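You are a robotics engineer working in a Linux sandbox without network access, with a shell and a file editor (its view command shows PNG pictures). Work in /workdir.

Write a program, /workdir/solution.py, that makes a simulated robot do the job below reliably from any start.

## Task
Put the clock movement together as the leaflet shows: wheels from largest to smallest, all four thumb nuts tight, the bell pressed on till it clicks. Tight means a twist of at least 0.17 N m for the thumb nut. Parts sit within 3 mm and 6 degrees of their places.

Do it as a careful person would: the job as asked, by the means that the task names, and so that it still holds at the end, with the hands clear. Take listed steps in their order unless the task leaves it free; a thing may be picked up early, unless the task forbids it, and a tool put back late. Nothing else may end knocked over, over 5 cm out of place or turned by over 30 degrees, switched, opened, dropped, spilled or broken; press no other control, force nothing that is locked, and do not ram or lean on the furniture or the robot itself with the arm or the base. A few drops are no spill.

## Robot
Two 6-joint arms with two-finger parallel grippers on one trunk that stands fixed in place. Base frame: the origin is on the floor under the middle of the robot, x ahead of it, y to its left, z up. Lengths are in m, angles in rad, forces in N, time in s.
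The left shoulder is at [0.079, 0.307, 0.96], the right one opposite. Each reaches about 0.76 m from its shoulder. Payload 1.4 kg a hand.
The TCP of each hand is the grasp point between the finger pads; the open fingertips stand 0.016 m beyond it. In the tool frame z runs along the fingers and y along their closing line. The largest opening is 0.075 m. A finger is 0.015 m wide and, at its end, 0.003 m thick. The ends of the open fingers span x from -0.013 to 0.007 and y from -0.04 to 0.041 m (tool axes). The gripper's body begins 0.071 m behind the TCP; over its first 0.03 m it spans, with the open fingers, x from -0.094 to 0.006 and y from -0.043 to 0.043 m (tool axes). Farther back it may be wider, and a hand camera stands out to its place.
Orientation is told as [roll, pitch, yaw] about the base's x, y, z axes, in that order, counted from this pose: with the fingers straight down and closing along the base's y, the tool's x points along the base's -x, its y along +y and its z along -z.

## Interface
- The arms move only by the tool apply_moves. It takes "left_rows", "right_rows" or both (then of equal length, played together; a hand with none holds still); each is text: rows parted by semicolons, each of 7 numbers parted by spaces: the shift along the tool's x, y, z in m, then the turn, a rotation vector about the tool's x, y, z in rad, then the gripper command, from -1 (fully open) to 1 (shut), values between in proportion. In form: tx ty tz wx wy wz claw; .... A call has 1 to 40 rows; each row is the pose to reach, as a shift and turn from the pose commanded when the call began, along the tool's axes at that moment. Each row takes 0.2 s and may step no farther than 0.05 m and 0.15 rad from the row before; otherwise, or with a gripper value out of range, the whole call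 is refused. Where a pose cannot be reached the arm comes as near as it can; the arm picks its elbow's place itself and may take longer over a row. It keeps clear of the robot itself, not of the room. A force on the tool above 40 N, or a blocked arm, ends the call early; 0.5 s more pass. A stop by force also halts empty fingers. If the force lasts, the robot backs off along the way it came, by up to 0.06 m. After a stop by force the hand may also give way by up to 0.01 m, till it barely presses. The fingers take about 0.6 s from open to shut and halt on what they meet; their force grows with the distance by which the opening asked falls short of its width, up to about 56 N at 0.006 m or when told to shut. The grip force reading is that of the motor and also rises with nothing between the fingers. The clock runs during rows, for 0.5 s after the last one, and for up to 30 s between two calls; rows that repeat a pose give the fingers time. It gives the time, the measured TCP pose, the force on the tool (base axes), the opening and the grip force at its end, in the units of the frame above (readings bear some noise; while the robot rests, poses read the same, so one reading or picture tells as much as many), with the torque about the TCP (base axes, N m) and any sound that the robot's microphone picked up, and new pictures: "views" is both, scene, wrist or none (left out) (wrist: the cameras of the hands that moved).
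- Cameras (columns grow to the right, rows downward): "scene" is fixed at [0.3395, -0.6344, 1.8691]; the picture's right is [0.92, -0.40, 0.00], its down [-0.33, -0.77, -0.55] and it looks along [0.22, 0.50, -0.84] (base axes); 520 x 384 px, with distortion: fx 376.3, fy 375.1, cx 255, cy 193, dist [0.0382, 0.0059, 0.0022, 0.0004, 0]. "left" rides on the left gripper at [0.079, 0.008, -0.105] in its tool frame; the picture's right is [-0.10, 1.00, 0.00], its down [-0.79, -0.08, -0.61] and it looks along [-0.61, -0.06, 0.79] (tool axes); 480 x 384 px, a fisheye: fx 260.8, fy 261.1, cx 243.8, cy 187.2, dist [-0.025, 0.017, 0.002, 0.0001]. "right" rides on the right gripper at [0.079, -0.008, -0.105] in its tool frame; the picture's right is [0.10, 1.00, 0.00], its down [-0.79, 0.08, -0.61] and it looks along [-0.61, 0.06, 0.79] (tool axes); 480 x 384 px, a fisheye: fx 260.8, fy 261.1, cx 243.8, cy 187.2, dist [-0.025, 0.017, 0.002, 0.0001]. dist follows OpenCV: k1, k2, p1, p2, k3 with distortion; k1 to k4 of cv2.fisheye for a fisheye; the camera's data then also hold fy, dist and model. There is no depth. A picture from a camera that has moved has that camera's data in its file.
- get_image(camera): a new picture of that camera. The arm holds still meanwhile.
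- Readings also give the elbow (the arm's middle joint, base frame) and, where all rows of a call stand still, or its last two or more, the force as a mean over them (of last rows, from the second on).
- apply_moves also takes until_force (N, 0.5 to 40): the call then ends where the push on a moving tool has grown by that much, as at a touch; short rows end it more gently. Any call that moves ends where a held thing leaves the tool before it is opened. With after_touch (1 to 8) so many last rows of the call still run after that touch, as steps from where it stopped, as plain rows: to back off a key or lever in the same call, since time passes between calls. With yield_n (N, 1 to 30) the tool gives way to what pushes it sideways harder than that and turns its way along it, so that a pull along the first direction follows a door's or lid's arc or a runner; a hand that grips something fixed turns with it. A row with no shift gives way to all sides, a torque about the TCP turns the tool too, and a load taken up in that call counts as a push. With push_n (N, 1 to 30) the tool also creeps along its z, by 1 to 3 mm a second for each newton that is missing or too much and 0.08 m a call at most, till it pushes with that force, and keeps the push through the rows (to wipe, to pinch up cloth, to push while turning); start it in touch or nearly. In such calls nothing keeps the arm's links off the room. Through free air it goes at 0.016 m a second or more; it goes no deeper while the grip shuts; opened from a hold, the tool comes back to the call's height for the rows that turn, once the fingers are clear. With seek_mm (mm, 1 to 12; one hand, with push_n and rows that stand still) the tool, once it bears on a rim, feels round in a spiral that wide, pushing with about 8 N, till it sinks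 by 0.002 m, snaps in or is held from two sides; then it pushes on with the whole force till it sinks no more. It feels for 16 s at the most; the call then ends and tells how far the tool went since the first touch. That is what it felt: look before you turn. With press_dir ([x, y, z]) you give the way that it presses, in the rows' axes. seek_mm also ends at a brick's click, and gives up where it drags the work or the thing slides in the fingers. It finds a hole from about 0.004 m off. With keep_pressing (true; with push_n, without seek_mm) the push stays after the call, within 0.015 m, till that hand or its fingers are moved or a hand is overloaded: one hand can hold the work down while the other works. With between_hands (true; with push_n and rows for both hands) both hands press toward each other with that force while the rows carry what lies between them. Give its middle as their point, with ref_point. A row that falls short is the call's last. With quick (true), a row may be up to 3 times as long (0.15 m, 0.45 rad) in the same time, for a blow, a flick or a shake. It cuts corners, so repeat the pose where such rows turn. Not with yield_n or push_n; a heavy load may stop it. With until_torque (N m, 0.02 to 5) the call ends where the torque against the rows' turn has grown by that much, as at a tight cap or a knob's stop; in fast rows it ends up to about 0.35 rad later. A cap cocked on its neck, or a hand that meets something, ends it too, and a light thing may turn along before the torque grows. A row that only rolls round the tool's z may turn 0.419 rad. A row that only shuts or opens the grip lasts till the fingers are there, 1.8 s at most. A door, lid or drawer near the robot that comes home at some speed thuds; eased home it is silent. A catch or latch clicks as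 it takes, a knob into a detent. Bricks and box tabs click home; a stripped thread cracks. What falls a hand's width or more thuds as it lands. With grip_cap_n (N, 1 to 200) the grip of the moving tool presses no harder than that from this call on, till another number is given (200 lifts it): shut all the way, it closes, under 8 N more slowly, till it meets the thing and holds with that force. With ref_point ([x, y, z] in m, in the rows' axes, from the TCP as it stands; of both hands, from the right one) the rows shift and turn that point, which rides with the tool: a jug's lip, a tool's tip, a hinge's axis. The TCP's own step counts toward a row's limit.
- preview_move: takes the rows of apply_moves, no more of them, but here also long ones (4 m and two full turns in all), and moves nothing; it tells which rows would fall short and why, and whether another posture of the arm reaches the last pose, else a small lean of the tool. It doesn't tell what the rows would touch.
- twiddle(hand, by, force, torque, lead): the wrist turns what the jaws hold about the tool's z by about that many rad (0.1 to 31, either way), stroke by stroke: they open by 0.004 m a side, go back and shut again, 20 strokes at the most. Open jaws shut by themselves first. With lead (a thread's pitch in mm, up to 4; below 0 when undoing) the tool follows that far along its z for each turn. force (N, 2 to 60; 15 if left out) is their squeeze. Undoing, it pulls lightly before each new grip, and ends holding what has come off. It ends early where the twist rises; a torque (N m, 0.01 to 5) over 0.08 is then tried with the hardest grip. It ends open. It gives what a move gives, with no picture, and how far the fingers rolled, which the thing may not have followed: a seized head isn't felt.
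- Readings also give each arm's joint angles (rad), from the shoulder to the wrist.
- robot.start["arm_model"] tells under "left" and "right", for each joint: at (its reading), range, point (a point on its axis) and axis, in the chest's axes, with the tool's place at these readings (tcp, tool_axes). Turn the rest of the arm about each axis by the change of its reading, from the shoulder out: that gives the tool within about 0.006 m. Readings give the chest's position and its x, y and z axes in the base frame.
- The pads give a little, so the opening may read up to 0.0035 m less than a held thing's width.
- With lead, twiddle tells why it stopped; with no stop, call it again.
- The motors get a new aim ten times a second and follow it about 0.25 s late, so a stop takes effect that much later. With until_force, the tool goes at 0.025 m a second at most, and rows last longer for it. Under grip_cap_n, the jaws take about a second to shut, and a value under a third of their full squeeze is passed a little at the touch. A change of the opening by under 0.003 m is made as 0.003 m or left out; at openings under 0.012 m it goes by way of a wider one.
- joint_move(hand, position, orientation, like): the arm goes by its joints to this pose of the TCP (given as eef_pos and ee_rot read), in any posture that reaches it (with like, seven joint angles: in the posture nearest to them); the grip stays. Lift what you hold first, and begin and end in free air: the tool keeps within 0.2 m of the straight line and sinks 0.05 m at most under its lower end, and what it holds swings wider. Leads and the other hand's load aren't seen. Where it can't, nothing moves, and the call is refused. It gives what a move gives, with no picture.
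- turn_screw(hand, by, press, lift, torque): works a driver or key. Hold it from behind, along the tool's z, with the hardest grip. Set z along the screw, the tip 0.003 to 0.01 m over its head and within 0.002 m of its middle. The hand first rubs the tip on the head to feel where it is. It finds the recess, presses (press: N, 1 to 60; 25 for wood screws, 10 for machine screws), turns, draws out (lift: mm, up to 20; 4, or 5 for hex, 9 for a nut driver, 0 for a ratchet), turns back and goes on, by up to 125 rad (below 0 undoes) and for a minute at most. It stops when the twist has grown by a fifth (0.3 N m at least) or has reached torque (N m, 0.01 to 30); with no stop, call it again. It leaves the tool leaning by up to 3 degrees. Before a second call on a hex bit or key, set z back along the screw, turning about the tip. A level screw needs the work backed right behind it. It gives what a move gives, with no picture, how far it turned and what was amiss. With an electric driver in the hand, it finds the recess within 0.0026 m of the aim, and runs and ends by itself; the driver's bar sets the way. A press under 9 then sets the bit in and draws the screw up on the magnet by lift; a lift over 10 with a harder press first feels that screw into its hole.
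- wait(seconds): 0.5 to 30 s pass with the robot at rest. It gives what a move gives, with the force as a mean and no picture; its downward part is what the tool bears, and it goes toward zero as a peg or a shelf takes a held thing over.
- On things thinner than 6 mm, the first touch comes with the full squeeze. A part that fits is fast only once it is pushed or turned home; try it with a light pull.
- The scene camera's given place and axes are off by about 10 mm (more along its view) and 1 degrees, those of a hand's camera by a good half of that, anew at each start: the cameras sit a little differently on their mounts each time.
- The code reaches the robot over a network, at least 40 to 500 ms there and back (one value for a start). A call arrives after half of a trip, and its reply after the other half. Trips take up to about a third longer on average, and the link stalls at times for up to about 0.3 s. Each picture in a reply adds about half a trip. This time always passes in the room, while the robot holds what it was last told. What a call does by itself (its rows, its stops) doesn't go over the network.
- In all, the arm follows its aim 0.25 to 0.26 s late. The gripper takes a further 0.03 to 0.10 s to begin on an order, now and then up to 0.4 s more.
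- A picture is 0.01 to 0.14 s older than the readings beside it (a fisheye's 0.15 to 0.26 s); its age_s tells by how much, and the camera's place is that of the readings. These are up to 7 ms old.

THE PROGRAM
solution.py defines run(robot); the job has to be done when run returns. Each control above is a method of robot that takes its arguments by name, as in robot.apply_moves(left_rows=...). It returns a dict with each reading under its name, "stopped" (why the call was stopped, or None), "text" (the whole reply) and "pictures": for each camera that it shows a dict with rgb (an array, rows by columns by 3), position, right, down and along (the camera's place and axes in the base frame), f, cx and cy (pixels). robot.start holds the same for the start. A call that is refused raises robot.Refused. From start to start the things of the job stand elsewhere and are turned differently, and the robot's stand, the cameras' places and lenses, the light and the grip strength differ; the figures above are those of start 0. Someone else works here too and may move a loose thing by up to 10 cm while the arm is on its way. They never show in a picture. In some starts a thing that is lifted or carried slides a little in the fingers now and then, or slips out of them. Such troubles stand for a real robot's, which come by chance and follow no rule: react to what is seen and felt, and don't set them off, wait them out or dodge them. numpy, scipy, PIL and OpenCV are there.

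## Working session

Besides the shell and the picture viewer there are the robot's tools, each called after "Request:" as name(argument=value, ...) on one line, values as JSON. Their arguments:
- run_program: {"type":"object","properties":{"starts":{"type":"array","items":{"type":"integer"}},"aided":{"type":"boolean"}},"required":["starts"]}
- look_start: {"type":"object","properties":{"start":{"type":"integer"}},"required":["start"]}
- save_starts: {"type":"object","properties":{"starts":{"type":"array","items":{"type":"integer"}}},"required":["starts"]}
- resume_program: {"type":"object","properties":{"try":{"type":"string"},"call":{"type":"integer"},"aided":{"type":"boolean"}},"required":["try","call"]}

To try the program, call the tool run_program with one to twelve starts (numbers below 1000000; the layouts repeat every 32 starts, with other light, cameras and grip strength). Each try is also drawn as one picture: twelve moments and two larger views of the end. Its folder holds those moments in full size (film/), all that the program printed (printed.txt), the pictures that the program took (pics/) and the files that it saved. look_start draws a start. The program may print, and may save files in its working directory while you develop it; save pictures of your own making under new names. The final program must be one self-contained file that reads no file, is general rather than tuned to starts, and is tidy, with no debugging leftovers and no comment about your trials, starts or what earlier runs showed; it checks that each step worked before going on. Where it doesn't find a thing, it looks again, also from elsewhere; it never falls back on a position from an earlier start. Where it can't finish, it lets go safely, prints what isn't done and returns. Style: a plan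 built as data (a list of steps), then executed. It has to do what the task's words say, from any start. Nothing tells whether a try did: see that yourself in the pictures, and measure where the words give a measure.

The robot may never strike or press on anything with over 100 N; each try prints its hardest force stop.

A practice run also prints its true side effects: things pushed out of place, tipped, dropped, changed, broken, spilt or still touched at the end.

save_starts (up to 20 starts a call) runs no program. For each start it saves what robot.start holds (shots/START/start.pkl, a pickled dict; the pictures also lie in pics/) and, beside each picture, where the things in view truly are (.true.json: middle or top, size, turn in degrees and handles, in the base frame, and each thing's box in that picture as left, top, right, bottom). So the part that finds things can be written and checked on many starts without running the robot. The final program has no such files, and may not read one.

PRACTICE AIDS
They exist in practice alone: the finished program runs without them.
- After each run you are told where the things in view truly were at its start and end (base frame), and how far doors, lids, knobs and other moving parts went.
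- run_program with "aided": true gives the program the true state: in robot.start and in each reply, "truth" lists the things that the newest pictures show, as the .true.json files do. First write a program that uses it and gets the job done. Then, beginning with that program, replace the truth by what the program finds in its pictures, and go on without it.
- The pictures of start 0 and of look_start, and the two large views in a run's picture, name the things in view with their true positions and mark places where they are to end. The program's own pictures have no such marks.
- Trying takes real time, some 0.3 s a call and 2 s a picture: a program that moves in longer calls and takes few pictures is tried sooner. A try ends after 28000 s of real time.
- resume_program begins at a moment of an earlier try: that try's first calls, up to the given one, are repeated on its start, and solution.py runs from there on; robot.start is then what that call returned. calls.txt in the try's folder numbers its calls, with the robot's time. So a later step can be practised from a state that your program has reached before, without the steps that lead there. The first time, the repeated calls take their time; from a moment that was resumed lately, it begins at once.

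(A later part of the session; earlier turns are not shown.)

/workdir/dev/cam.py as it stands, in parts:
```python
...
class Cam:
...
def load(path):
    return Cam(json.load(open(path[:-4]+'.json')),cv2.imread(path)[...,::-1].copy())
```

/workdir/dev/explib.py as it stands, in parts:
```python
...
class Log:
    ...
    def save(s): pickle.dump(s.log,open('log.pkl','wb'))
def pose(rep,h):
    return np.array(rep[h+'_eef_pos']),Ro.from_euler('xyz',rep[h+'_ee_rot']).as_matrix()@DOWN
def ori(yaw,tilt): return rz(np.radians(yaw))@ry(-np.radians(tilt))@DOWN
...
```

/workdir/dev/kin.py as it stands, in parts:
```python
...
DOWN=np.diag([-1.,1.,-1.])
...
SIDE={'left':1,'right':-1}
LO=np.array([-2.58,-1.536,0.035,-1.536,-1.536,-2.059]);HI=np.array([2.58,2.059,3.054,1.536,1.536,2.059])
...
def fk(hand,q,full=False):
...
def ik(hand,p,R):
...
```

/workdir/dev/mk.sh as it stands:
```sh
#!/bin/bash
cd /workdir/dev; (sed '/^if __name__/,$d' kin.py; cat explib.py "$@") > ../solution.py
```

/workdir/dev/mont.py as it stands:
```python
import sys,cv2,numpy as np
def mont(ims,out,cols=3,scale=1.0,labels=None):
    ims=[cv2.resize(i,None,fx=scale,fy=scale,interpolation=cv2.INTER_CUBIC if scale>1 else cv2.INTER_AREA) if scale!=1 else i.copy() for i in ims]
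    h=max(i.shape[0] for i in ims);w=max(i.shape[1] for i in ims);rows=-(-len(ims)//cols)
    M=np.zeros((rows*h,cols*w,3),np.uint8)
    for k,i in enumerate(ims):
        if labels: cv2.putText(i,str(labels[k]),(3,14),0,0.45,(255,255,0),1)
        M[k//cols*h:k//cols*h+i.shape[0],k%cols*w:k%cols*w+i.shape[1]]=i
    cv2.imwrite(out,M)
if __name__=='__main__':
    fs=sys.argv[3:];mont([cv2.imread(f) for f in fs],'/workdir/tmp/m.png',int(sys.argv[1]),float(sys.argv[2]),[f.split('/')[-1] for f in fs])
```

Request:
run_program(starts=[0,1], aided=true)

```text
start 0: the program ran to its end; ended at 133 s after 51 calls; force stops 0; side effects: none; picture: runs/006_start0/film.png
truly, at the start (base frame, m): clock back plate middle [0.481, -0.107, 0.803], turned -97.0 degrees; spring barrel middle [0.542, 0.166, 0.788], turned -82.0 degrees; large wheel middle [0.532, 0.242, 0.788], turned -82.0 degrees; middle wheel middle [0.552, 0.094, 0.788], turned -82.0 degrees; small wheel middle [0.56, 0.031, 0.788], turned -82.0 degrees; blued pillar middle [0.467, 0.214, 0.789], turned -82.0 degrees; blued pillar middle [0.475, 0.158, 0.789], turned -82.0 degrees; blued pillar middle [0.482, 0.103, 0.789], turned -82.0 degrees; blued pillar middle [0.489, 0.047, 0.789], turned -82.0 degrees; clock front plate middle [0.473, -0.311, 0.786], turned -77.0 degrees; thumb nut middle [0.669, -0.17, 0.767], turned 143.0 degrees; thumb nut middle [0.535, -0.441, 0.767], turned 88.0 degrees; thumb nut middle [0.643, -0.503, 0.767], turned 34.0 degrees; thumb nut middle [0.591, -0.149, 0.767], turned 58.0 degrees; copper bell middle [0.665, -0.417, 0.774], turned -54.0 degrees; plate rest middle [0.488, -0.305, 0.765], turned -90.0 degrees
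truly, at the end (base frame, m): clock back plate middle [0.481, -0.107, 0.803], turned -97.0 degrees; spring barrel middle [0.542, 0.166, 0.788], turned -82.0 degrees; large wheel middle [0.532, 0.242, 0.788], turned -82.0 degrees; middle wheel middle [0.552, 0.094, 0.788], turned -82.0 degrees; small wheel middle [0.56, 0.031, 0.788], turned -82.0 degrees; blued pillar middle [0.467, 0.214, 0.789], turned -82.0 degrees; blued pillar middle [0.475, 0.158, 0.789], turned -82.0 degrees; blued pillar middle [0.482, 0.103, 0.789], turned -82.0 degrees; blued pillar middle [0.489, 0.047, 0.789], turned -82.0 degrees; clock front plate middle [0.473, -0.311, 0.786], turned -77.0 degrees; thumb nut middle [0.669, -0.17, 0.767], turned 143.0 degrees; thumb nut middle [0.535, -0.441, 0.767], turned 88.0 degrees; thumb nut middle [0.643, -0.503, 0.767], turned 34.0 degrees; thumb nut middle [0.591, -0.149, 0.767], turned 58.0 degrees; copper bell middle [0.665, -0.417, 0.774], turned -54.0 degrees; plate rest middle [0.488, -0.305, 0.765], turned -90.0 degrees
  4. -2. -2.] [1.9, 0.3, -0.1]
b 41.7 err [-2.3 -1.2 -1.7] [-3.  6. -0.] lag [  1.   3. -11.   3.  -2.   0.] [-2.9, -0.2, -0.2]
b 45.5 err [-0.7 -1.1 -0.2] [ 0. -0. -6.] lag [ 1.  4. -6.  2. -0. -2.] [0.9, 1.1, 1.0]
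b 49.3 err [-1.1  0.2 -0.6] [-0.  2.  2.] lag [ 0.  2. -5.  2.  0.  2.] [-1.3, -0.1, -0.8]
b 53.1 err [-1.  -0.7 -0.1] [-2.  1. -0.] lag [ 1.  4. -6.  2. -1.  1.] [-1.6, -0.1, -0.4]
b 57.0 err [-1.   0.3 -1.7] [-1.  7. -2.] lag [-0. -5. -0. -4.  0. -0.] [-1.3, -0.1, -0.8]
b 60.9 err [-0.7 -0.9 -2.1] [-0.  2.  1.] lag [ 0.  1. -9.  7. -0.  4.] [-1.6, 0.3, -0.2]
b 64.7 err [0.8 0.6 1.3] [ 1. -3.  0.] lag [-0. -0.  5. -0.  0.  1.] [0.0, 1.1, 0.2]
b 68.5 err [-0.3 -0.7 -0.3] [ 2.  0. -1.] lag [ 3.  1. -3.  1.  3.  0.] [-1.9, -0.6, -0.2]
c 73.0 err [-0.9 -0.6 -2.1] [-2.  1. -0.] lag [ -0.   2. -12.   7.  -1.   1.] [-3.9, -1.4, -1.0]
c 77.2 err [0.3 0.2 1.6] [ 3.  0. -1.] lag [ 1.  0.  9. -6.  4. -1.] [0.6, -0.3, 0.1]
c 81.4 err [-1.9 -1.1 -2.8] [-1.  7. -2.] lag [  2.   1. -12.   3.   1.  -1.] [0.5, 0.2, 0.5]
c 85.6 err [ 0.1  0.8 -2.2] [1. 4. 1.] lag [-1. -6.  1.  3.  1. -1.] [2.2, -0.4, 1.4]
c 89.8 err [-1.   0.7  0.4] [-0.  2.  3.] lag [-1.  3. -3. -0. -0.  2.] [-0.7, -0.7, 0.4]
c 94.1 err [ 0.4 -0.3 -0.8] [-1. -3. -2.] lag [-0.  1. -6.  6. -3. -2.] [1.3, 1.1, 0.4]
c 98.3 err [-1.3  0.6 -3.6] [1. 5. 1.] lag [ -1.  -1. -11.   8.   2.  -1.] [-0.9, 0.0, -0.5]
c 102.5 err [ 0.2 -0.2 -3.5] [-1.  7.  2.] lag [ 2. -9. -2.  4.  0.  1.] [2.4, 0.8, 0.5]
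d 105.6 err [-0.9 -0.6  1.7] [ 0. -2. -2.] lag [ 0.  6. -4. -1. -1. -1.] [-0.3, 0.2, -0.2]
d 108.6 err [-0.5  1.3  0.7] [1. 2. 2.] lag [-2. -0.  3. -4.  2. -1.] [-0.8, 0.2, -1.2]
d 111.6 err [-0.9 -0.3 -1.9] [-1.  5.  3.] lag [ 1. -1. -5.  2.  0.  3.] [-1.2, -0.3, -0.7]
d 114.6 err [-1.1  0.  -3.4] [-2. 12.  1.] lag [ 0. -8.  1. -4.  1.  2.] [0.1, -0.2, 0.2]
d 117.7 err [-0.4 -0.4 -3.4] [-3.  8. -0.] lag [ 1. -9.  1. -1. -0. -0.] [1.5, -0.7, 0.1]
d 120.7 err [-1.   0.6 -0.3] [-3.  3.  3.] lag [-2.  1. -3. -2. -2.  2.] [-0.9, -0.4, -0.7]
d 123.8 err [-0.4 -0.8  2.3] [ 1. -5.  0.] lag [ 1.  7. -4. -0.  0.  0.] [-1.5, 0.0, 0.5]
d 126.8 err [ 0.7 -0.6  0. ] [ 0. -0.  1.] lag [ 2. -2.  4. -1.  0.  3.] [0.5, -0.4, -0.2]
ret 128.8 err [-4.6  1.6  3.5] [-0.  3. -3.] lag [ -5.  13.  -6. -12.  -2.  -8.] [-2.6, -0.2, -1.1]
ret 130.9 err [-5.8  2.7  4.9] [-1.  4. -2.] lag [ -9.  18.  -9. -14.  -4. -11.] [-3.0, 0.0, -0.9]
ret 133.0 err [-2.9  3.2  2.8] [-2.  1. -1.] lag [ -9.   7.   1. -10.  -4. -11.] [-2.6, 0.2, -1.7]

start 1: the program ran to its end; ended at 132 s after 51 calls; force stops 0; side effects: none; picture: runs/006_start1/film.png
truly, at the start (base frame, m): clock back plate middle [0.375, 0.027, 0.803], turned -91.0 degrees; spring barrel middle [0.456, 0.327, 0.788], turned -84.0 degrees; large wheel middle [0.448, 0.404, 0.788], turned -84.0 degrees; middle wheel middle [0.464, 0.255, 0.788], turned -84.0 degrees; small wheel middle [0.471, 0.192, 0.788], turned -84.0 degrees; blued pillar middle [0.382, 0.376, 0.789], turned -84.0 degrees; blued pillar middle [0.388, 0.321, 0.789], turned -84.0 degrees; blued pillar middle [0.395, 0.265, 0.789], turned -84.0 degrees; blued pillar middle [0.401, 0.209, 0.789], turned -84.0 degrees; clock front plate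 middle [0.376, -0.16, 0.786], turned -97.0 degrees; thumb nut middle [0.478, -0.172, 0.767], turned 0.0 degrees; thumb nut middle [0.468, -0.416, 0.767], turned -141.0 degrees; thumb nut middle [0.339, -0.278, 0.767], turned -91.0 degrees; thumb nut middle [0.476, -0.304, 0.767], turned -90.0 degrees; copper bell middle [0.525, -0.074, 0.774], turned 27.0 degrees; green baize board middle [0.429, 0.296, 0.772], turned -84.0 degrees
truly, at the end (base frame, m): clock back plate middle [0.375, 0.027, 0.803], turned -91.0 degrees; spring barrel middle [0.456, 0.327, 0.788], turned -84.0 degrees; large wheel middle [0.448, 0.404, 0.788], turned -84.0 degrees; middle wheel middle [0.464, 0.255, 0.788], turned -84.0 degrees; small wheel middle [0.471, 0.192, 0.788], turned -84.0 degrees; blued pillar middle [0.382, 0.376, 0.789], turned -84.0 degrees; blued pillar middle [0.388, 0.321, 0.789], turned -84.0 degrees; blued pillar middle [0.395, 0.265, 0.789], turned -84.0 degrees; blued pillar middle [0.401, 0.209, 0.789], turned -84.0 degrees; clock front plate middle [0.376, -0.16, 0.786], turned -97.0 degrees; thumb nut middle [0.478, -0.172, 0.767], turned 0.0 degrees; thumb nut middle [0.468, -0.416, 0.767], turned -141.0 degrees; thumb nut middle [0.339, -0.278, 0.767], turned -91.0 degrees; thumb nut middle [0.476, -0.304, 0.767], turned -90.0 degrees; copper bell middle [0.525, -0.074, 0.774], turned 27.0 degrees; plate rest middle [0.376, -0.16, 0.765], turned -97.0 degrees
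 lag [ 1. -3. -2. -1. -2. -2.] [1.5, 0.2, 1.4]
b 41.1 err [-1.4 -0.7 -1.2] [-1.  5.  0.] lag [ 1.  0. -6. -1. -2.  0.] [0.9, -0.5, 0.3]
b 45.0 err [-1.   0.4 -0.2] [1. 4. 4.] lag [-1.  3. -3. -2.  4.  3.] [-1.8, -0.7, -0.9]
b 49.0 err [-1.   0.9 -2. ] [-1.  6.  5.] lag [-4. -2. -4.  0.  0.  3.] [-3.0, -1.2, -2.3]
b 52.8 err [-0.4  0.4 -3.3] [-1.  6. -2.] lag [-1. -5. -6.  6. -1. -2.] [-2.9, -0.6, -0.9]
b 56.6 err [-1.1 -0.6 -2. ] [-4.  6.  1.] lag [-0. -3. -3. -2. -2.  1.] [-1.2, 0.6, -0.8]
b 60.4 err [-1.4  0.2 -1.4] [-2.  7.  0.] lag [-1. -3. -2. -2. -1.  1.] [0.2, 0.6, -0.3]
b 64.2 err [-1.3 -0.4 -2.4] [-2.  7.  3.] lag [-0. -3. -4. -0.  0.  2.] [0.7, 0.4, 0.4]
b 68.0 err [-1.3 -0.3 -1.2] [-0.  3.  3.] lag [ 1.  2. -8.  3.  1.  2.] [-2.1, -1.1, -1.1]
c 72.2 err [-1.2 -0.5 -1.1] [-1.  4. -2.] lag [ 1.  4. -8.  2.  1. -1.] [-1.0, -0.8, -1.0]
c 76.4 err [ 0.3 -0.4  0.6] [ 0. -2. -2.] lag [ 1.  1.  1.  1.  1. -1.] [1.9, 0.6, 0.5]
c 80.6 err [ 0.7 -0.5  0.7] [ 1. -3. -2.] lag [ 2.  1.  2.  2. -1. -1.] [2.4, 0.3, 0.0]
c 84.8 err [-0.6 -0.4 -1.8] [ 1.  4. -3.] lag [ 1. -1. -5.  3.  1. -2.] [-0.5, -0.4, -0.1]
c 89.0 err [-0.1  0.1 -1. ] [-3.  4. -0.] lag [-1. -6.  4. -3. -2. -1.] [1.2, 0.1, -0.8]
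c 93.2 err [-0.9  0.3 -1.9] [-3.  4. -0.] lag [-1. -2. -4.  1. -2. -2.] [-2.0, 0.2, -0.6]
c 97.5 err [ 0.2 -0.3  0.2] [-1. -3.  1.] lag [-1.  1. -2.  3. -1.  3.] [-0.8, 0.1, -0.3]
c 101.7 err [-0.5  0.4 -1.7] [1. 5. 1.] lag [-0. -3.  0. -0.  2. -1.] [1.0, 0.1, -0.3]
d 104.7 err [-0.8 -1.2  1.5] [-2. -1. -0.] lag [ 1.  4. -1. -3. -1.  1.] [0.6, 0.5, 0.9]
d 107.7 err [-1.5 -0.  -0.9] [-1.  5.  1.] lag [-0.  2. -4. -0. -0.  1.] [-2.5, -0.1, -1.6]
d 110.7 err [-1.6  0.5  1.1] [-2. -1.  3.] lag [-3.  7. -5. -2. -2.  0.] [-1.5, 0.6, -0.6]
d 113.7 err [-1.  -0.2 -2.9] [-3.  7. -0.] lag [-2. -3. -4.  2. -2. -1.] [0.6, 0.9, 0.2]
d 116.7 err [ 0.2  0.2 -2.3] [ 1.  5. -3.] lag [ 1. -6.  1.  1.  1. -3.] [-0.7, -0.5, -0.5]
d 119.7 err [0.5 1.3 1.6] [ 3. -5.  2.] lag [-0.  4. -1.  3.  2.  2.] [1.1, -0.2, 1.4]
d 122.7 err [-0.1 -0.6  2.3] [-1. -5. -2.] lag [ 1.  7. -2. -0. -2. -1.] [-0.9, -1.0, 0.3]
d 125.7 err [-0.8 -1.2  0.1] [-3.  3. -4.] lag [ 2.  1. -1. -3. -2. -0.] [-1.5, -0.6, -0.8]
ret 127.7 err [-4.1  1.3  2.8] [-3.  6. -4.] lag [ -5.   9.  -2. -14.  -4.  -9.] [-2.6, -0.6, -0.5]
ret 129.8 err [-4.   1.3  3.3] [-3.  6. -4.] lag [ -5.   7.  -0. -16.  -4.  -9.] [-3.1, 0.0, -0.3]
ret 131.9 err [-4.1  1.7  3.1] [-3.  4. -4.] lag [ -7.  11.  -4. -12.  -4. -11.] [-3.7, -0.1, -2.4]
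```

```bash
cd /workdir; ls runs; cat runs/006*/printed.txt | sed -E 's/ +/ /g'
```

```text
003_start5
004_start0
005_start0
006_start0
006_start1
ret 3.2 err [-2.8 1.1 2.4] [ 4. 5. -2.] lag [-2. 9. -4. -9. 5. -6.] [-1.8, -0.9, -0.7]
ret 5.3 err [-2.6 1.7 6.3] [ 3. 2. -3.] lag [ -3. 9. 12. -21. 3. -6.] [-1.3, 0.7, 0.1]
ret 7.4 err [-3.6 4. 4.3] [ 3. 2. -1.] lag [ -9. 9. 3. -14. 1. -11.] [-3.4, 0.3, -0.9]
ret 9.4 err [-3.3 1.1 2.3] [ 1. 4. -3.] lag [-3. 9. -6. -7. -1. -6.] [-2.0, 0.0, -1.6]
ret 11.5 err [-3.2 1.3 1.7] [ 1. 4. -3.] lag [-3. 7. -4. -7. -1. -8.] [-2.7, 0.3, -1.0]
ret 13.6 err [-6. 2.9 3.1] [ 3. 2. -1.] lag [ -9. 21. -19. -3. -1. -11.] [-2.6, -0.1, -1.1]
a 16.6 err [-0.3 0.1 -0.1] [-2. -3. 1.] lag [-1. 2. -5. 4. -2. -0.] [1.4, 1.2, 1.4]
a 19.6 err [-0.6 0.6 -1.6] [ 1. 6. -1.] lag [-0. -2. -3. 0. 1. -3.] [-1.0, -1.0, -0.6]
a 22.7 err [-0.4 0.8 -1. ] [-0. 2. 0.] lag [-1. -1. -3. 3. 0. -1.] [-1.0, -0.1, -0.2]
a 25.7 err [-0.7 -0.4 -2.6] [-1. 7. 0.] lag [-0. -4. -4. 1. -1. -1.] [1.7, 0.3, 0.8]
a 28.7 err [-0.9 -0.3 -2.3] [-3. 6. 3.] lag [-1. -5. -2. -2. -0. 3.] [1.8, 0.3, 0.3]
a 31.8 err [-1.7 -0.5 -4.1] [-2. 14. -2.] lag [ 1. -8. -5. -1. 1. -1.] [-2.0, 0.7, -1.5]
a 34.8 err [-1.2 -1.3 -1.4] [-3. 6. 1.] lag [ 1. -2. -2. -4. -1. 3.] [1.8, 1.1, 0.7]
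a 37.8 err [-0.6 -0.1 -3. ] [-3. 4. -0.] lag [-1. -3. -5. 4. -2. -2.] [1.9, 0.3, -0.1]
b 41.7 err [-2.3 -1.2 -1.7] [-3. 6. -0.] lag [ 1. 3. -11. 3. -2. 0.] [-2.9, -0.2, -0.2]
b 45.5 err [-0.7 -1.1 -0.2] [ 0. -0. -6.] lag [ 1. 4. -6. 2. -0. -2.] [0.9, 1.1, 1.0]
b 49.3 err [-1.1 0.2 -0.6] [-0. 2. 2.] lag [ 0. 2. -5. 2. 0. 2.] [-1.3, -0.1, -0.8]
b 53.1 err [-1. -0.7 -0.1] [-2. 1. -0.] lag [ 1. 4. -6. 2. -1. 1.] [-1.6, -0.1, -0.4]
b 57.0 err [-1. 0.3 -1.7] [-1. 7. -2.] lag [-0. -5. -0. -4. 0. -0.] [-1.3, -0.1, -0.8]
b 60.9 err [-0.7 -0.9 -2.1] [-0. 2. 1.] lag [ 0. 1. -9. 7. -0. 4.] [-1.6, 0.3, -0.2]
b 64.7 err [0.8 0.6 1.3] [ 1. -3. 0.] lag [-0. -0. 5. -0. 0. 1.] [0.0, 1.1, 0.2]
b 68.5 err [-0.3 -0.7 -0.3] [ 2. 0. -1.] lag [ 3. 1. -3. 1. 3. 0.] [-1.9, -0.6, -0.2]
c 73.0 err [-0.9 -0.6 -2.1] [-2. 1. -0.] lag [ -0. 2. -12. 7. -1. 1.] [-3.9, -1.4, -1.0]
c 77.2 err [0.3 0.2 1.6] [ 3. 0. -1.] lag [ 1. 0. 9. -6. 4. -1.] [0.6, -0.3, 0.1]
c 81.4 err [-1.9 -1.1 -2.8] [-1. 7. -2.] lag [ 2. 1. -12. 3. 1. -1.] [0.5, 0.2, 0.5]
c 85.6 err [ 0.1 0.8 -2.2] [1. 4. 1.] lag [-1. -6. 1. 3. 1. -1.] [2.2, -0.4, 1.4]
c 89.8 err [-1. 0.7 0.4] [-0. 2. 3.] lag [-1. 3. -3. -0. -0. 2.] [-0.7, -0.7, 0.4]
c 94.1 err [ 0.4 -0.3 -0.8] [-1. -3. -2.] lag [-0. 1. -6. 6. -3. -2.] [1.3, 1.1, 0.4]
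c 98.3 err [-1.3 0.6 -3.6] [1. 5. 1.] lag [ -1. -1. -11. 8. 2. -1.] [-0.9, 0.0, -0.5]
c 102.5 err [ 0.2 -0.2 -3.5] [-1. 7. 2.] lag [ 2. -9. -2. 4. 0. 1.] [2.4, 0.8, 0.5]
d 105.6 err [-0.9 -0.6 1.7] [ 0. -2. -2.] lag [ 0. 6. -4. -1. -1. -1.] [-0.3, 0.2, -0.2]
d 108.6 err [-0.5 1.3 0.7] [1. 2. 2.] lag [-2. -0. 3. -4. 2. -1.] [-0.8, 0.2, -1.2]
d 111.6 err [-0.9 -0.3 -1.9] [-1. 5. 3.] lag [ 1. -1. -5. 2. 0. 3.] [-1.2, -0.3, -0.7]
d 114.6 err [-1.1 0. -3.4] [-2. 12. 1.] lag [ 0. -8. 1. -4. 1. 2.] [0.1, -0.2, 0.2]
d 117.7 err [-0.4 -0.4 -3.4] [-3. 8. -0.] lag [ 1. -9. 1. -1. -0. -0.] [1.5, -0.7, 0.1]
d 120.7 err [-1. 0.6 -0.3] [-3. 3. 3.] lag [-2. 1. -3. -2. -2. 2.] [-0.9, -0.4, -0.7]
d 123.8 err [-0.4 -0.8 2.3] [ 1. -5. 0.] lag [ 1. 7. -4. -0. 0. 0.] [-1.5, 0.0, 0.5]
d 126.8 err [ 0.7 -0.6 0. ] [ 0. -0. 1.] lag [ 2. -2. 4. -1. 0. 3.] [0.5, -0.4, -0.2]
ret 128.8 err [-4.6 1.6 3.5] [-0. 3. -3.] lag [ -5. 13. -6. -12. -2. -8.] [-2.6, -0.2, -1.1]
ret 130.9 err [-5.8 2.7 4.9] [-1. 4. -2.] lag [ -9. 18. -9. -14. -4. -11.] [-3.0, 0.0, -0.9]
ret 133.0 err [-2.9 3.2 2.8] [-2. 1. -1.] lag [ -9. 7. 1. -10. -4. -11.] [-2.6, 0.2, -1.7]
ret 3.3 err [-4.7 0.9 2.6] [ 1. 7. -1.] lag [ -3. 14. -11. -10. 1. -6.] [-3.1, -1.2, -0.1]
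ret 5.3 err [-5. 2. 2.8] [1. 4. 1.] lag [ -7. 14. -11. -9. -1. -8.] [-2.8, 0.8, -0.7]
ret 7.3 err [-4.9 3.4 3. ] [ 1. 4. -0.] lag [-10. 14. -9. -9. -2. -9.] [-3.2, -0.2, -1.5]
ret 9.3 err [-4.6 2.3 2.6] [-3. 3. -2.] lag [ -9. 14. -13. -5. -4. -9.] [-2.9, -0.5, -0.9]
ret 11.3 err [-4.5 1.5 3.2] [-2. 1. -2.] lag [ -7. 14. -11. -7. -4. -8.] [-2.3, -0.1, -1.4]
ret 13.3 err [-5. 1.5 3.3] [-2. 1. -2.] lag [ -7. 16. -13. -7. -4. -8.] [-2.0, -0.1, -0.9]
a 16.3 err [ 0. 0.3 -0.7] [2. 2. 2.] lag [-1. -1. -0. 1. 2. 1.] [-1.0, 0.2, -0.8]
a 19.3 err [-0.4 -0.7 -3.4] [-6. 6. -3.] lag [-0. -7. -3. 2. -4. -1.] [2.7, 0.3, 0.5]
a 22.3 err [-0.3 -0.6 -0.4] [-3. 3. -2.] lag [ 1. -1. 1. -3. -1. -1.] [0.4, -0.3, 0.0]
a 25.3 err [-0.1 -0.3 1.4] [-2. -2. -2.] lag [-0. 4. -1. -1. -1. -1.] [-0.3, -0.8, 1.3]
a 28.3 err [-0.1 -0. -2.9] [-2. 6. 1.] lag [-1. -5. -4. 3. -2. 0.] [0.4, 0.1, 0.1]
a 31.3 err [-1. -0.5 -4.1] [-4. 9. -0.] lag [-0. -8. -3. -0. -1. 1.] [1.0, 0.6, -0.1]
a 34.4 err [-1. 0.2 -2.2] [1. 6. 2.] lag [-1. -2. -4. 1. 1. 1.] [0.8, -0.3, 0.6]
a 37.4 err [-0.6 -0.5 -2. ] [-4. 6. -2.] lag [ 1. -3. -2. -1. -2. -2.] [1.5, 0.2, 1.4]
b 41.1 err [-1.4 -0.7 -1.2] [-1. 5. 0.] lag [ 1. 0. -6. -1. -2. 0.] [0.9, -0.5, 0.3]
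b 45.0 err [-1. 0.4 -0.2] [1. 4. 4.] lag [-1. 3. -3. -2. 4. 3.] [-1.8, -0.7, -0.9]
b 49.0 err [-1. 0.9 -2. ] [-1. 6. 5.] lag [-4. -2. -4. 0. 0. 3.] [-3.0, -1.2, -2.3]
b 52.8 err [-0.4 0.4 -3.3] [-1. 6. -2.] lag [-1. -5. -6. 6. -1. -2.] [-2.9, -0.6, -0.9]
b 56.6 err [-1.1 -0.6 -2. ] [-4. 6. 1.] lag [-0. -3. -3. -2. -2. 1.] [-1.2, 0.6, -0.8]
b 60.4 err [-1.4 0.2 -1.4] [-2. 7. 0.] lag [-1. -3. -2. -2. -1. 1.] [0.2, 0.6, -0.3]
b 64.2 err [-1.3 -0.4 -2.4] [-2. 7. 3.] lag [-0. -3. -4. -0. 0. 2.] [0.7, 0.4, 0.4]
b 68.0 err [-1.3 -0.3 -1.2] [-0. 3. 3.] lag [ 1. 2. -8. 3. 1. 2.] [-2.1, -1.1, -1.1]
c 72.2 err [-1.2 -0.5 -1.1] [-1. 4. -2.] lag [ 1. 4. -8. 2. 1. -1.] [-1.0, -0.8, -1.0]
c 76.4 err [ 0.3 -0.4 0.6] [ 0. -2. -2.] lag [ 1. 1. 1. 1. 1. -1.] [1.9, 0.6, 0.5]
c 80.6 err [ 0.7 -0.5 0.7] [ 1. -3. -2.] lag [ 2. 1. 2. 2. -1. -1.] [2.4, 0.3, 0.0]
c 84.8 err [-0.6 -0.4 -1.8] [ 1. 4. -3.] lag [ 1. -1. -5. 3. 1. -2.] [-0.5, -0.4, -0.1]
c 89.0 err [-0.1 0.1 -1. ] [-3. 4. -0.] lag [-1. -6. 4. -3. -2. -1.] [1.2, 0.1, -0.8]
c 93.2 err [-0.9 0.3 -1.9] [-3. 4. -0.] lag [-1. -2. -4. 1. -2. -2.] [-2.0, 0.2, -0.6]
c 97.5 err [ 0.2 -0.3 0.2] [-1. -3. 1.] lag [-1. 1. -2. 3. -1. 3.] [-0.8, 0.1, -0.3]
c 101.7 err [-0.5 0.4 -1.7] [1. 5. 1.] lag [-0. -3. 0. -0. 2. -1.] [1.0, 0.1, -0.3]
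d 104.7 err [-0.8 -1.2 1.5] [-2. -1. -0.] lag [ 1. 4. -1. -3. -1. 1.] [0.6, 0.5, 0.9]
d 107.7 err [-1.5 -0. -0.9] [-1. 5. 1.] lag [-0. 2. -4. -0. -0. 1.] [-2.5, -0.1, -1.6]
d 110.7 err [-1.6 0.5 1.1] [-2. -1. 3.] lag [-3. 7. -5. -2. -2. 0.] [-1.5, 0.6, -0.6]
d 113.7 err [-1. -0.2 -2.9] [-3. 7. -0.] lag [-2. -3. -4. 2. -2. -1.] [0.6, 0.9, 0.2]
d 116.7 err [ 0.2 0.2 -2.3] [ 1. 5. -3.] lag [ 1. -6. 1. 1. 1. -3.] [-0.7, -0.5, -0.5]
d 119.7 err [0.5 1.3 1.6] [ 3. -5. 2.] lag [-0. 4. -1. 3. 2. 2.] [1.1, -0.2, 1.4]
d 122.7 err [-0.1 -0.6 2.3] [-1. -5. -2.] lag [ 1. 7. -2. -0. -2. -1.] [-0.9, -1.0, 0.3]
d 125.7 err [-0.8 -1.2 0.1] [-3. 3. -4.] lag [ 2. 1. -1. -3. -2. -0.] [-1.5, -0.6, -0.8]
ret 127.7 err [-4.1 1.3 2.8] [-3. 6. -4.] lag [ -5. 9. -2. -14. -4. -9.] [-2.6, -0.6, -0.5]
ret 129.8 err [-4. 1.3 3.3] [-3. 6. -4.] lag [ -5. 7. -0. -16. -4. -9.] [-3.1, 0.0, -0.3]
ret 131.9 err [-4.1 1.7 3.1] [-3. 4. -4.] lag [ -7. 11. -4. -12. -4. -11.] [-3.7, -0.1, -2.4]
```

```bash
cd /workdir/dev; cat > arm0.py <<'E'
def feasible(h,p,R,margin=0.004):
    q,m=ik(h,np.asarray(p),R);return m>margin and (q>LO+.04).all() and (q<HI-.04).all()
def radial(h,p): return np.degrees(np.arctan2(p[1]-0.3*SIDE[h],p[0]-0.06))
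def need_tilt(h,p,dyaw=0,lo=0,hi=45):
    for t in np.arange(lo,hi+1,1.):
        if feasible(h,p,ori(radial(h,p)+dyaw,t)): return t
class Arm:
    def __init__(s,r,h): s.r=r;s.h=h;s.p,s.R=pose(r.start,h);s.g=-1
    def meas(s): return pose(s.r.last,s.h)
    def play(s,poses,views='none',**k):
        while True:
            part,poses=poses[:40],poses[40:]
            rows=';'.join(' '.join(f'{v:.6f}' for v in [*(s.R.T@(x[0]-s.p)),*Ro.from_matrix(s.R.T@x[1]).as_rotvec(),x[2] if len(x)>2 else s.g]) for x in part)
            s.r.tag=(s.r.label,s.h,part[-1])
            o=s.r.apply_moves(**{s.h+'_rows':rows},views='none' if poses else views,**k);s.p,s.R=part[-1][:2]
            if len(part[-1])>2: s.g=part[-1][2]
            if not poses or o['stopped']: return o
    def jpath(s,p,R,a=None,step=0.035):
        a=a or (s.p,s.R);q0=ik(s.h,*a)[0];q1=ik(s.h,np.asarray(p),R)[0];n=1
        while True:
            P=[a]+[fk(s.h,q0+(q1-q0)*(i+1)/n) for i in range(n)]
            if all(np.linalg.norm(x[0]-y[0])<step and Ro.from_matrix(x[1].T@y[1]).magnitude()<0.13 for x,y in zip(P,P[1:])): return P[1:]
            n+=1
    def line(s,p,R=None,a=None,step=0.02):
        a=a or (s.p,s.R);R=a[1] if R is None else R;w=Ro.from_matrix(R@a[1].T).as_rotvec();d=np.asarray(p)-a[0]
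        n=int(max(1,np.ceil(np.linalg.norm(d)/step),np.ceil(np.linalg.norm(w)/.12)))
        return [(a[0]+d*(i+1)/n,Ro.from_rotvec(w*(i+1)/n).as_matrix()@a[1]) for i in range(n)]
    def dither(s,p,R,n=8,amp=.022):
        q=ik(s.h,np.asarray(p),R)[0];A=np.array([.5,1,-1,1,1,1])*amp
        return [fk(s.h,q+A*(1-k/n)*(-1)**k) for k in range(n)]+[(np.asarray(p),R)]
    def via(s,p,R,z=0.92):
        path=[];a=(s.p,s.R)
        def high(p,R):
            P=np.array([p[0],p[1],max(z,p[2])]);d=P-[0.06,0.3*SIDE[s.h],P[2]];d/=np.linalg.norm(d)
            for _ in range(60):
                if feasible(s.h,P,R): break
                P=P-d*0.003
            return P
        for P,Q in ((high(*a),a[1]),(high(p,R),R),(np.asarray(p),R)):
            path+=s.jpath(P,Q,a);a=path[-1]
        return path
E
cat > e4.py <<'E'
def run(robot):
    r=Log(robot);r.label=None;rng=np.random.default_rng(int(r.start['pictures']['scene']['f']*10))
    L,Rr=Arm(r,'left'),Arm(r,'right');T={}
    def upd(o):
        for t in o.get('truth',[]): T[(t['name'],tuple(t['centre']))]=t
    def get(n): return [t for (m,c),t in T.items() if m==n]
    upd(r.start)
    def view(A,p,label,lo=5,hi=33,dy=25,dith=False):
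        dyaw=rng.uniform(-dy,dy);t=need_tilt(A.h,p,dyaw,lo)
        if t is None: dyaw=0;t=need_tilt(A.h,p,dyaw,lo)
        if t is None: return
        if t<hi: t=rng.uniform(t,hi)
        R=ori(radial(A.h,p)+dyaw,t)
        if not feasible(A.h,p,R): return
        r.label=label;upd(A.play(A.via(p,R)+(A.dither(p,R) if dith else [(np.array(p),R)]),views='wrist'))
    def home(A):
        p=np.array([0.3,0.42*SIDE[A.h],0.98]);A.play(A.via(p,ori(20*SIDE[A.h],5)))
    try:
        for A in (L,Rr):
            p=np.array([0.3,0.42*SIDE[A.h],0.98]);R=ori(20*SIDE[A.h],5)
            r.joint_move(hand=A.h,position=list(p),orientation=list(Ro.from_matrix(R@DOWN).as_euler('xyz')));A.p,A.R=p,R
        r.label='home';r.tag=('home',);upd(r.get_image(camera='scene'))
        for A in (L,Rr):
            for y in (0.38,0.2,0.02):
                p=np.array([0.45,y*SIDE[A.h],1.03]);R=ori(radial(A.h,p)*.7,22);r.label='over';upd(A.play(A.jpath(p,R)+[(p,R)],views='wrist'))
            b=get('clock back plate')[0]
            for i in range(5):
                view(A,np.array(b['centre'])*[1,1,0]+[rng.uniform(-.05,.03),rng.uniform(-.05,.05),0.89],'back',lo=10,dith=True)
            names=['spring barrel','large wheel','middle wheel','small wheel','blued pillar'] if A is L else ['clock front plate','clock front plate','thumb nut','copper bell']
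            for n in names:
                for t in get(n)[:3]:
                    view(A,np.array([*t['centre'][:2],t['foot_top_z'][1]+0.04]),n,lo=15)
            home(A)
    finally: r.save()
E
./mk.sh arm0.py e4.py
```

```text
(no output)
```

Request:
run_program(starts=[1,8,11,13], aided=true)

```text
start 1: the program ran to its end; ended at 100 s after 34 calls; force stops 0; side effects: none; picture: runs/007_start1/film.png
truly, at the start (base frame, m): clock back plate middle [0.375, 0.027, 0.803], turned -91.0 degrees; spring barrel middle [0.456, 0.327, 0.788], turned -84.0 degrees; large wheel middle [0.448, 0.404, 0.788], turned -84.0 degrees; middle wheel middle [0.464, 0.255, 0.788], turned -84.0 degrees; small wheel middle [0.471, 0.192, 0.788], turned -84.0 degrees; blued pillar middle [0.382, 0.376, 0.789], turned -84.0 degrees; blued pillar middle [0.388, 0.321, 0.789], turned -84.0 degrees; blued pillar middle [0.395, 0.265, 0.789], turned -84.0 degrees; blued pillar middle [0.401, 0.209, 0.789], turned -84.0 degrees; clock front plate middle [0.376, -0.16, 0.786], turned -97.0 degrees; thumb nut middle [0.478, -0.172, 0.767], turned 0.0 degrees; thumb nut middle [0.468, -0.416, 0.767], turned -141.0 degrees; thumb nut middle [0.339, -0.278, 0.767], turned -91.0 degrees; thumb nut middle [0.476, -0.304, 0.767], turned -90.0 degrees; copper bell middle [0.525, -0.074, 0.774], turned 27.0 degrees; green baize board middle [0.429, 0.296, 0.772], turned -84.0 degrees
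truly, at the end (base frame, m): clock back plate middle [0.375, 0.027, 0.803], turned -91.0 degrees; spring barrel middle [0.456, 0.327, 0.788], turned -84.0 degrees; large wheel middle [0.448, 0.404, 0.788], turned -84.0 degrees; middle wheel middle [0.464, 0.255, 0.788], turned -84.0 degrees; small wheel middle [0.471, 0.192, 0.788], turned -84.0 degrees; blued pillar middle [0.382, 0.376, 0.789], turned -84.0 degrees; blued pillar middle [0.388, 0.321, 0.789], turned -84.0 degrees; blued pillar middle [0.395, 0.265, 0.789], turned -84.0 degrees; blued pillar middle [0.401, 0.209, 0.789], turned -84.0 degrees; clock front plate middle [0.376, -0.16, 0.786], turned -97.0 degrees; thumb nut middle [0.478, -0.172, 0.767], turned 0.0 degrees; thumb nut middle [0.468, -0.416, 0.767], turned -141.0 degrees; thumb nut middle [0.339, -0.278, 0.767], turned -91.0 degrees; thumb nut middle [0.476, -0.304, 0.767], turned -90.0 degrees; copper bell middle [0.525, -0.074, 0.774], turned 27.0 degrees; green baize board middle [0.429, 0.296, 0.772], turned -84.0 degrees
truly, parts that move: sewing drawer number eleven slides from 0 (shut) to 133 (open) mm: 0 at the start, 0 to 0 on the way, 0 at the end; sewing drawer number twelve slides from 0 (shut) to 133 (open) mm: 0 at the start, 0 to 0 on the way, 0 at the end; sewing drawer number thirteen slides from 0 (shut) to 133 (open) mm: 0 at the start, 0 to 0 on the way, 0 at the end; sewing drawer number fifteen slides from 0 (shut) to 133 (open) mm: 0 at the start, 0 to 0 on the way, 0 at the end; sewing drawer number fourteen slides from 0 (shut) to 133 (open) mm: 0 at the start, 0 to 0 on the way, 0 at the end; sewing drawer number eight slides from 0 (shut) to 133 (open) mm: 0 at the start, 0 to 0 on the way, 0 at the end;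 sewing drawer number four slides from 0 (shut) to 133 (open) mm: 0 at the start, 0 to 0 on the way, 0 at the end; sewing drawer number five slides from 0 (shut) to 133 (open) mm: 0 at the start, 0 to 0 on the way, 0 at the end

start 8: the program ran to its end; ended at 94 s after 34 calls; force stops 0; side effects: none; picture: runs/007_start8/film.png
truly, at the start (base frame, m): clock back plate middle [0.467, 0.027, 0.803], turned -149.0 degrees; spring barrel middle [0.548, 0.297, 0.788], turned -90.0 degrees; large wheel middle [0.548, 0.374, 0.788], turned -90.0 degrees; middle wheel middle [0.548, 0.224, 0.788], turned -90.0 degrees; small wheel middle [0.547, 0.161, 0.788], turned -90.0 degrees; blued pillar middle [0.48, 0.355, 0.789], turned -90.0 degrees; blued pillar middle [0.48, 0.299, 0.789], turned -90.0 degrees; blued pillar middle [0.48, 0.243, 0.789], turned -90.0 degrees; blued pillar middle [0.479, 0.187, 0.789], turned -90.0 degrees; clock front plate middle [0.44, -0.163, 0.786], turned -94.0 degrees; thumb nut middle [0.634, -0.119, 0.767], turned -10.0 degrees; thumb nut middle [0.46, -0.307, 0.767], turned -138.0 degrees; thumb nut middle [0.55, -0.251, 0.767], turned 73.0 degrees; thumb nut middle [0.607, -0.227, 0.767], turned -15.0 degrees; copper bell middle [0.577, -0.394, 0.774], turned -70.0 degrees; plate rest middle [0.44, -0.163, 0.765], turned -94.0 degrees
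truly, at the end (base frame, m): clock back plate middle [0.467, 0.027, 0.803], turned -149.0 degrees; spring barrel middle [0.548, 0.297, 0.788], turned -90.0 degrees; large wheel middle [0.548, 0.374, 0.788], turned -90.0 degrees; middle wheel middle [0.548, 0.224, 0.788], turned -90.0 degrees; small wheel middle [0.547, 0.161, 0.788], turned -90.0 degrees; blued pillar middle [0.48, 0.355, 0.789], turned -90.0 degrees; blued pillar middle [0.48, 0.299, 0.789], turned -90.0 degrees; blued pillar middle [0.48, 0.243, 0.789], turned -90.0 degrees; blued pillar middle [0.479, 0.187, 0.789], turned -90.0 degrees; clock front plate middle [0.44, -0.163, 0.786], turned -94.0 degrees; thumb nut middle [0.634, -0.119, 0.767], turned -10.0 degrees; thumb nut middle [0.46, -0.307, 0.767], turned -138.0 degrees; thumb nut middle [0.55, -0.251, 0.767], turned 73.0 degrees; thumb nut middle [0.607, -0.227, 0.767], turned -15.0 degrees; copper bell middle [0.577, -0.394, 0.774], turned -70.0 degrees; green baize board middle [0.518, 0.269, 0.772], turned -90.0 degrees
truly, parts that move: sewing drawer number thirteen slides from 0 (shut) to 133 (open) mm: 0 at the start, 0 to 0 on the way, 0 at the end; sewing drawer number fifteen slides from 0 (shut) to 133 (open) mm: 0 at the start, 0 to 0 on the way, 0 at the end; sewing drawer number three slides from 0 (shut) to 133 (open) mm: 0 at the start, 0 to 0 on the way, 0 at the end; sewing drawer number five slides from 0 (shut) to 133 (open) mm: 0 at the start, 0 to 0 on the way, 0 at the end

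start 11: the program ran to its end; ended at 103 s after 34 calls; force stops 0; side effects: none; picture: runs/007_start11/film.png
truly, at the start (base frame, m): clock back plate middle [0.486, -0.045, 0.803], turned -2.0 degrees; spring barrel middle [0.493, 0.2, 0.788], turned -113.0 degrees; large wheel middle [0.523, 0.271, 0.788], turned -113.0 degrees; middle wheel middle [0.465, 0.133, 0.788], turned -113.0 degrees; small wheel middle [0.44, 0.075, 0.788], turned -113.0 degrees; blued pillar middle [0.453, 0.279, 0.789], turned -113.0 degrees; blued pillar middle [0.431, 0.227, 0.789], turned -113.0 degrees; blued pillar middle [0.409, 0.176, 0.789], turned -113.0 degrees; blued pillar middle [0.387, 0.124, 0.789], turned -113.0 degrees; clock front plate middle [0.44, -0.208, 0.786], turned -109.0 degrees; thumb nut middle [0.361, -0.365, 0.767], turned 5.0 degrees; thumb nut middle [0.561, -0.364, 0.767], turned -47.0 degrees; thumb nut middle [0.57, -0.162, 0.767], turned 57.0 degrees; thumb nut middle [0.316, -0.439, 0.767], turned -102.0 degrees; copper bell middle [0.418, -0.422, 0.774], turned 3.0 degrees; plate rest middle [0.44, -0.208, 0.765], turned -109.0 degrees
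truly, at the end (base frame, m): clock back plate middle [0.486, -0.045, 0.803], turned -2.0 degrees; spring barrel middle [0.493, 0.2, 0.788], turned -113.0 degrees; large wheel middle [0.523, 0.271, 0.788], turned -113.0 degrees; middle wheel middle [0.465, 0.133, 0.788], turned -113.0 degrees; small wheel middle [0.44, 0.075, 0.788], turned -113.0 degrees; blued pillar middle [0.453, 0.279, 0.789], turned -113.0 degrees; blued pillar middle [0.431, 0.227, 0.789], turned -113.0 degrees; blued pillar middle [0.409, 0.176, 0.789], turned -113.0 degrees; blued pillar middle [0.387, 0.124, 0.789], turned -113.0 degrees; clock front plate middle [0.44, -0.208, 0.786], turned -109.0 degrees; thumb nut middle [0.361, -0.365, 0.767], turned 5.0 degrees; thumb nut middle [0.561, -0.364, 0.767], turned -47.0 degrees; thumb nut middle [0.57, -0.162, 0.767], turned 57.0 degrees; thumb nut middle [0.316, -0.439, 0.767], turned -102.0 degrees; copper bell middle [0.418, -0.422, 0.774], turned 3.0 degrees; green baize board middle [0.454, 0.186, 0.772], turned -113.0 degrees
truly, parts that move: sewing drawer number eleven slides from 0 (shut) to 133 (open) mm: 0 at the start, 0 to 0 on the way, 0 at the end; sewing drawer number six slides from 0 (shut) to 133 (open) mm: 0 at the start, 0 to 0 on the way, 0 at the end; sewing drawer number twelve slides from 0 (shut) to 133 (open) mm: 0 at the start, 0 to 0 on the way, 0 at the end; sewing drawer number seven slides from 0 (shut) to 133 (open) mm: 0 at the start, 0 to 0 on the way, 0 at the end; sewing drawer number two slides from 0 (shut) to 133 (open) mm: 0 at the start, 0 to 0 on the way, 0 at the end; sewing drawer number eight slides from 0 (shut) to 133 (open) mm: 0 at the start, 0 to 0 on the way, 0 at the end; sewing drawer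 number one slides from 0 (shut) to 133 (open) mm: 0 at the start, 0 to 0 on the way, 0 at the end; sewing drawer number fourteen slides from 0 (shut) to 133 (open) mm: 0 at the start, 0 to 0 on the way, 0 at the end

start 13: the program ran to its end; ended at 94 s after 34 calls; force stops 0; side effects: none; picture: runs/007_start13/film.png
truly, at the start (base frame, m): clock back plate middle [0.424, -0.016, 0.803], turned -94.0 degrees; spring barrel middle [0.56, 0.248, 0.788], turned -97.0 degrees; large wheel middle [0.57, 0.324, 0.788], turned -97.0 degrees; middle wheel middle [0.551, 0.175, 0.788], turned -97.0 degrees; small wheel middle [0.543, 0.113, 0.788], turned -97.0 degrees; blued pillar middle [0.5, 0.313, 0.789], turned -97.0 degrees; blued pillar middle [0.493, 0.257, 0.789], turned -97.0 degrees; blued pillar middle [0.486, 0.201, 0.789], turned -97.0 degrees; blued pillar middle [0.479, 0.146, 0.789], turned -97.0 degrees; clock front plate middle [0.59, -0.178, 0.776], turned 9.0 degrees; thumb nut middle [0.558, -0.27, 0.767], turned 0.0 degrees; thumb nut middle [0.413, -0.406, 0.767], turned 99.0 degrees; thumb nut middle [0.421, -0.318, 0.767], turned -117.0 degrees; thumb nut middle [0.628, -0.325, 0.767], turned 91.0 degrees; copper bell middle [0.411, -0.509, 0.774], turned -30.0 degrees; plate rest middle [0.438, -0.205, 0.765], turned -90.0 degrees
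truly, at the end (base frame, m): clock back plate middle [0.424, -0.016, 0.803], turned -94.0 degrees; spring barrel middle [0.56, 0.248, 0.788], turned -97.0 degrees; large wheel middle [0.57, 0.324, 0.788], turned -97.0 degrees; middle wheel middle [0.551, 0.175, 0.788], turned -97.0 degrees; small wheel middle [0.543, 0.113, 0.788], turned -97.0 degrees; blued pillar middle [0.5, 0.313, 0.789], turned -97.0 degrees; blued pillar middle [0.493, 0.257, 0.789], turned -97.0 degrees; blued pillar middle [0.486, 0.201, 0.789], turned -97.0 degrees; blued pillar middle [0.479, 0.146, 0.789], turned -97.0 degrees; clock front plate middle [0.59, -0.178, 0.776], turned 9.0 degrees; thumb nut middle [0.558, -0.27, 0.767], turned 0.0 degrees; thumb nut middle [0.413, -0.406, 0.767], turned 99.0 degrees; thumb nut middle [0.421, -0.318, 0.767], turned -117.0 degrees; thumb nut middle [0.628, -0.325, 0.767], turned 91.0 degrees; copper bell middle [0.411, -0.509, 0.774], turned -30.0 degrees; plate rest middle [0.438, -0.205, 0.765], turned -90.0 degrees
truly, parts that move: sewing drawer number eleven slides from 0 (shut) to 133 (open) mm: 0 at the start, 0 to 0 on the way, 0 at the end; sewing drawer number twelve slides from 0 (shut) to 133 (open) mm: 0 at the start, 0 to 0 on the way, 0 at the end; sewing drawer number fifteen slides from 0 (shut) to 133 (open) mm: 0 at the start, 0 to 0 on the way, 0 at the end; sewing drawer number thirteen slides from 0 (shut) to 133 (open) mm: 0 at the start, 0 to 0 on the way, 0 at the end; desk fan speed dial turns from 0 (shut) to 120 (open) degrees: 0 at the start, 0 to 0 on the way, 0 at the end
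```

```bash
cd /workdir; ls -la --time-style=full-iso runs/007*/log.pkl runs/007*/solution.py
```

```text
-rw-r--r-- 1 agent agent 18534462 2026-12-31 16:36:45.246084093 +0000 runs/007_start1/log.pkl
-rw-r--r-- 1 agent agent     7430 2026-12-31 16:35:12.903877502 +0000 runs/007_start1/solution.py
-rw-r--r-- 1 agent agent 18533545 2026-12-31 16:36:47.414084184 +0000 runs/007_start11/log.pkl
-rw-r--r-- 1 agent agent     7430 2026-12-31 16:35:12.842446618 +0000 runs/007_start11/solution.py
-rw-r--r-- 1 agent agent 18532581 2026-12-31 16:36:40.986083913 +0000 runs/007_start13/log.pkl
-rw-r--r-- 1 agent agent     7430 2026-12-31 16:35:12.195069065 +0000 runs/007_start13/solution.py
-rw-r--r-- 1 agent agent 18532349 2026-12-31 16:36:43.086084002 +0000 runs/007_start8/log.pkl
-rw-r--r-- 1 agent agent     7430 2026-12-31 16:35:13.080681968 +0000 runs/007_start8/solution.py
```

```bash
cd /workdir/dev; cat > data.py <<'E'
import pickle,glob,numpy as np
from cam import Cam
def pics(run):
    L=pickle.load(open(f'/workdir/runs/{run}/log.pkl','rb'));T={}
    for n,k,o in L:
        for t in o.get('truth',[]): T[(t['name'],tuple(t['centre']))]=t
    out=[]
    for i,(n,k,o) in enumerate(L):
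        for c,p in o.get('pictures',{}).items():
            tag=k.get('tag');out.append(dict(i=i,hand=c,cam=Cam(p),label=tag[0] if tag else n,rep=o,tag=tag,run=run))
    return out,list(T.values())
E
python3 - <<'E'
from data import *
from mont import mont
ims=[];lab=[]
for s in (1,8,11,13):
    P,T=pics(f'007_start{s}')
    for t in T:
        if s in(1,13) and ('number one' in t['name'] or 'number fifteen' in t['name'] or 'number five' in t['name'] or 'drawer' not in t['name'] and t['name'].split()[-1] not in('plate','wheel','barrel','pillar','nut','bell','rest','board')): print(s,t)
    sel=[p for p in P if p['label']=='over']
    for p in (sel[1],sel[4],[p for p in P if p['label']=='back'][0]): ims.append(p['cam'].rgb[...,::-1]);lab.append(f"{s} {p['i']}")
mont(ims,'../tmp/m.png',3,1,lab)
E
```

```text
1 {'name': 'sewing drawer number fifteen', 'centre': [0.698, -0.388, 1.045], 'handles': [[0.618, -0.388, 1.04]], 'moves': 'slides', 'axis': [-1.0, 0.0, 0.0], 'now': 0.0, 'shut_open': [0.0, 0.133]}
1 {'name': 'sewing drawer number five', 'centre': [0.698, -0.388, 0.815], 'handles': [[0.618, -0.388, 0.81]], 'moves': 'slides', 'axis': [-1.0, 0.0, 0.0], 'now': 0.0, 'shut_open': [0.0, 0.133]}
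13 {'name': 'sewing drawer number fifteen', 'centre': [0.748, -0.438, 1.045], 'handles': [[0.668, -0.438, 1.04]], 'moves': 'slides', 'axis': [-1.0, 0.0, 0.0], 'now': 0.0, 'shut_open': [0.0, 0.133]}
13 {'name': 'desk fan speed dial', 'centre': [0.625, -0.7, 0.807], 'handles': [[0.625, -0.7, 0.806]], 'moves': 'turns', 'axis': [0.0, 0.0, -1.0], 'pivot': [0.625, -0.7, 0.796], 'now': 0.0, 'shut_open': [0.0, 120.0]}
```

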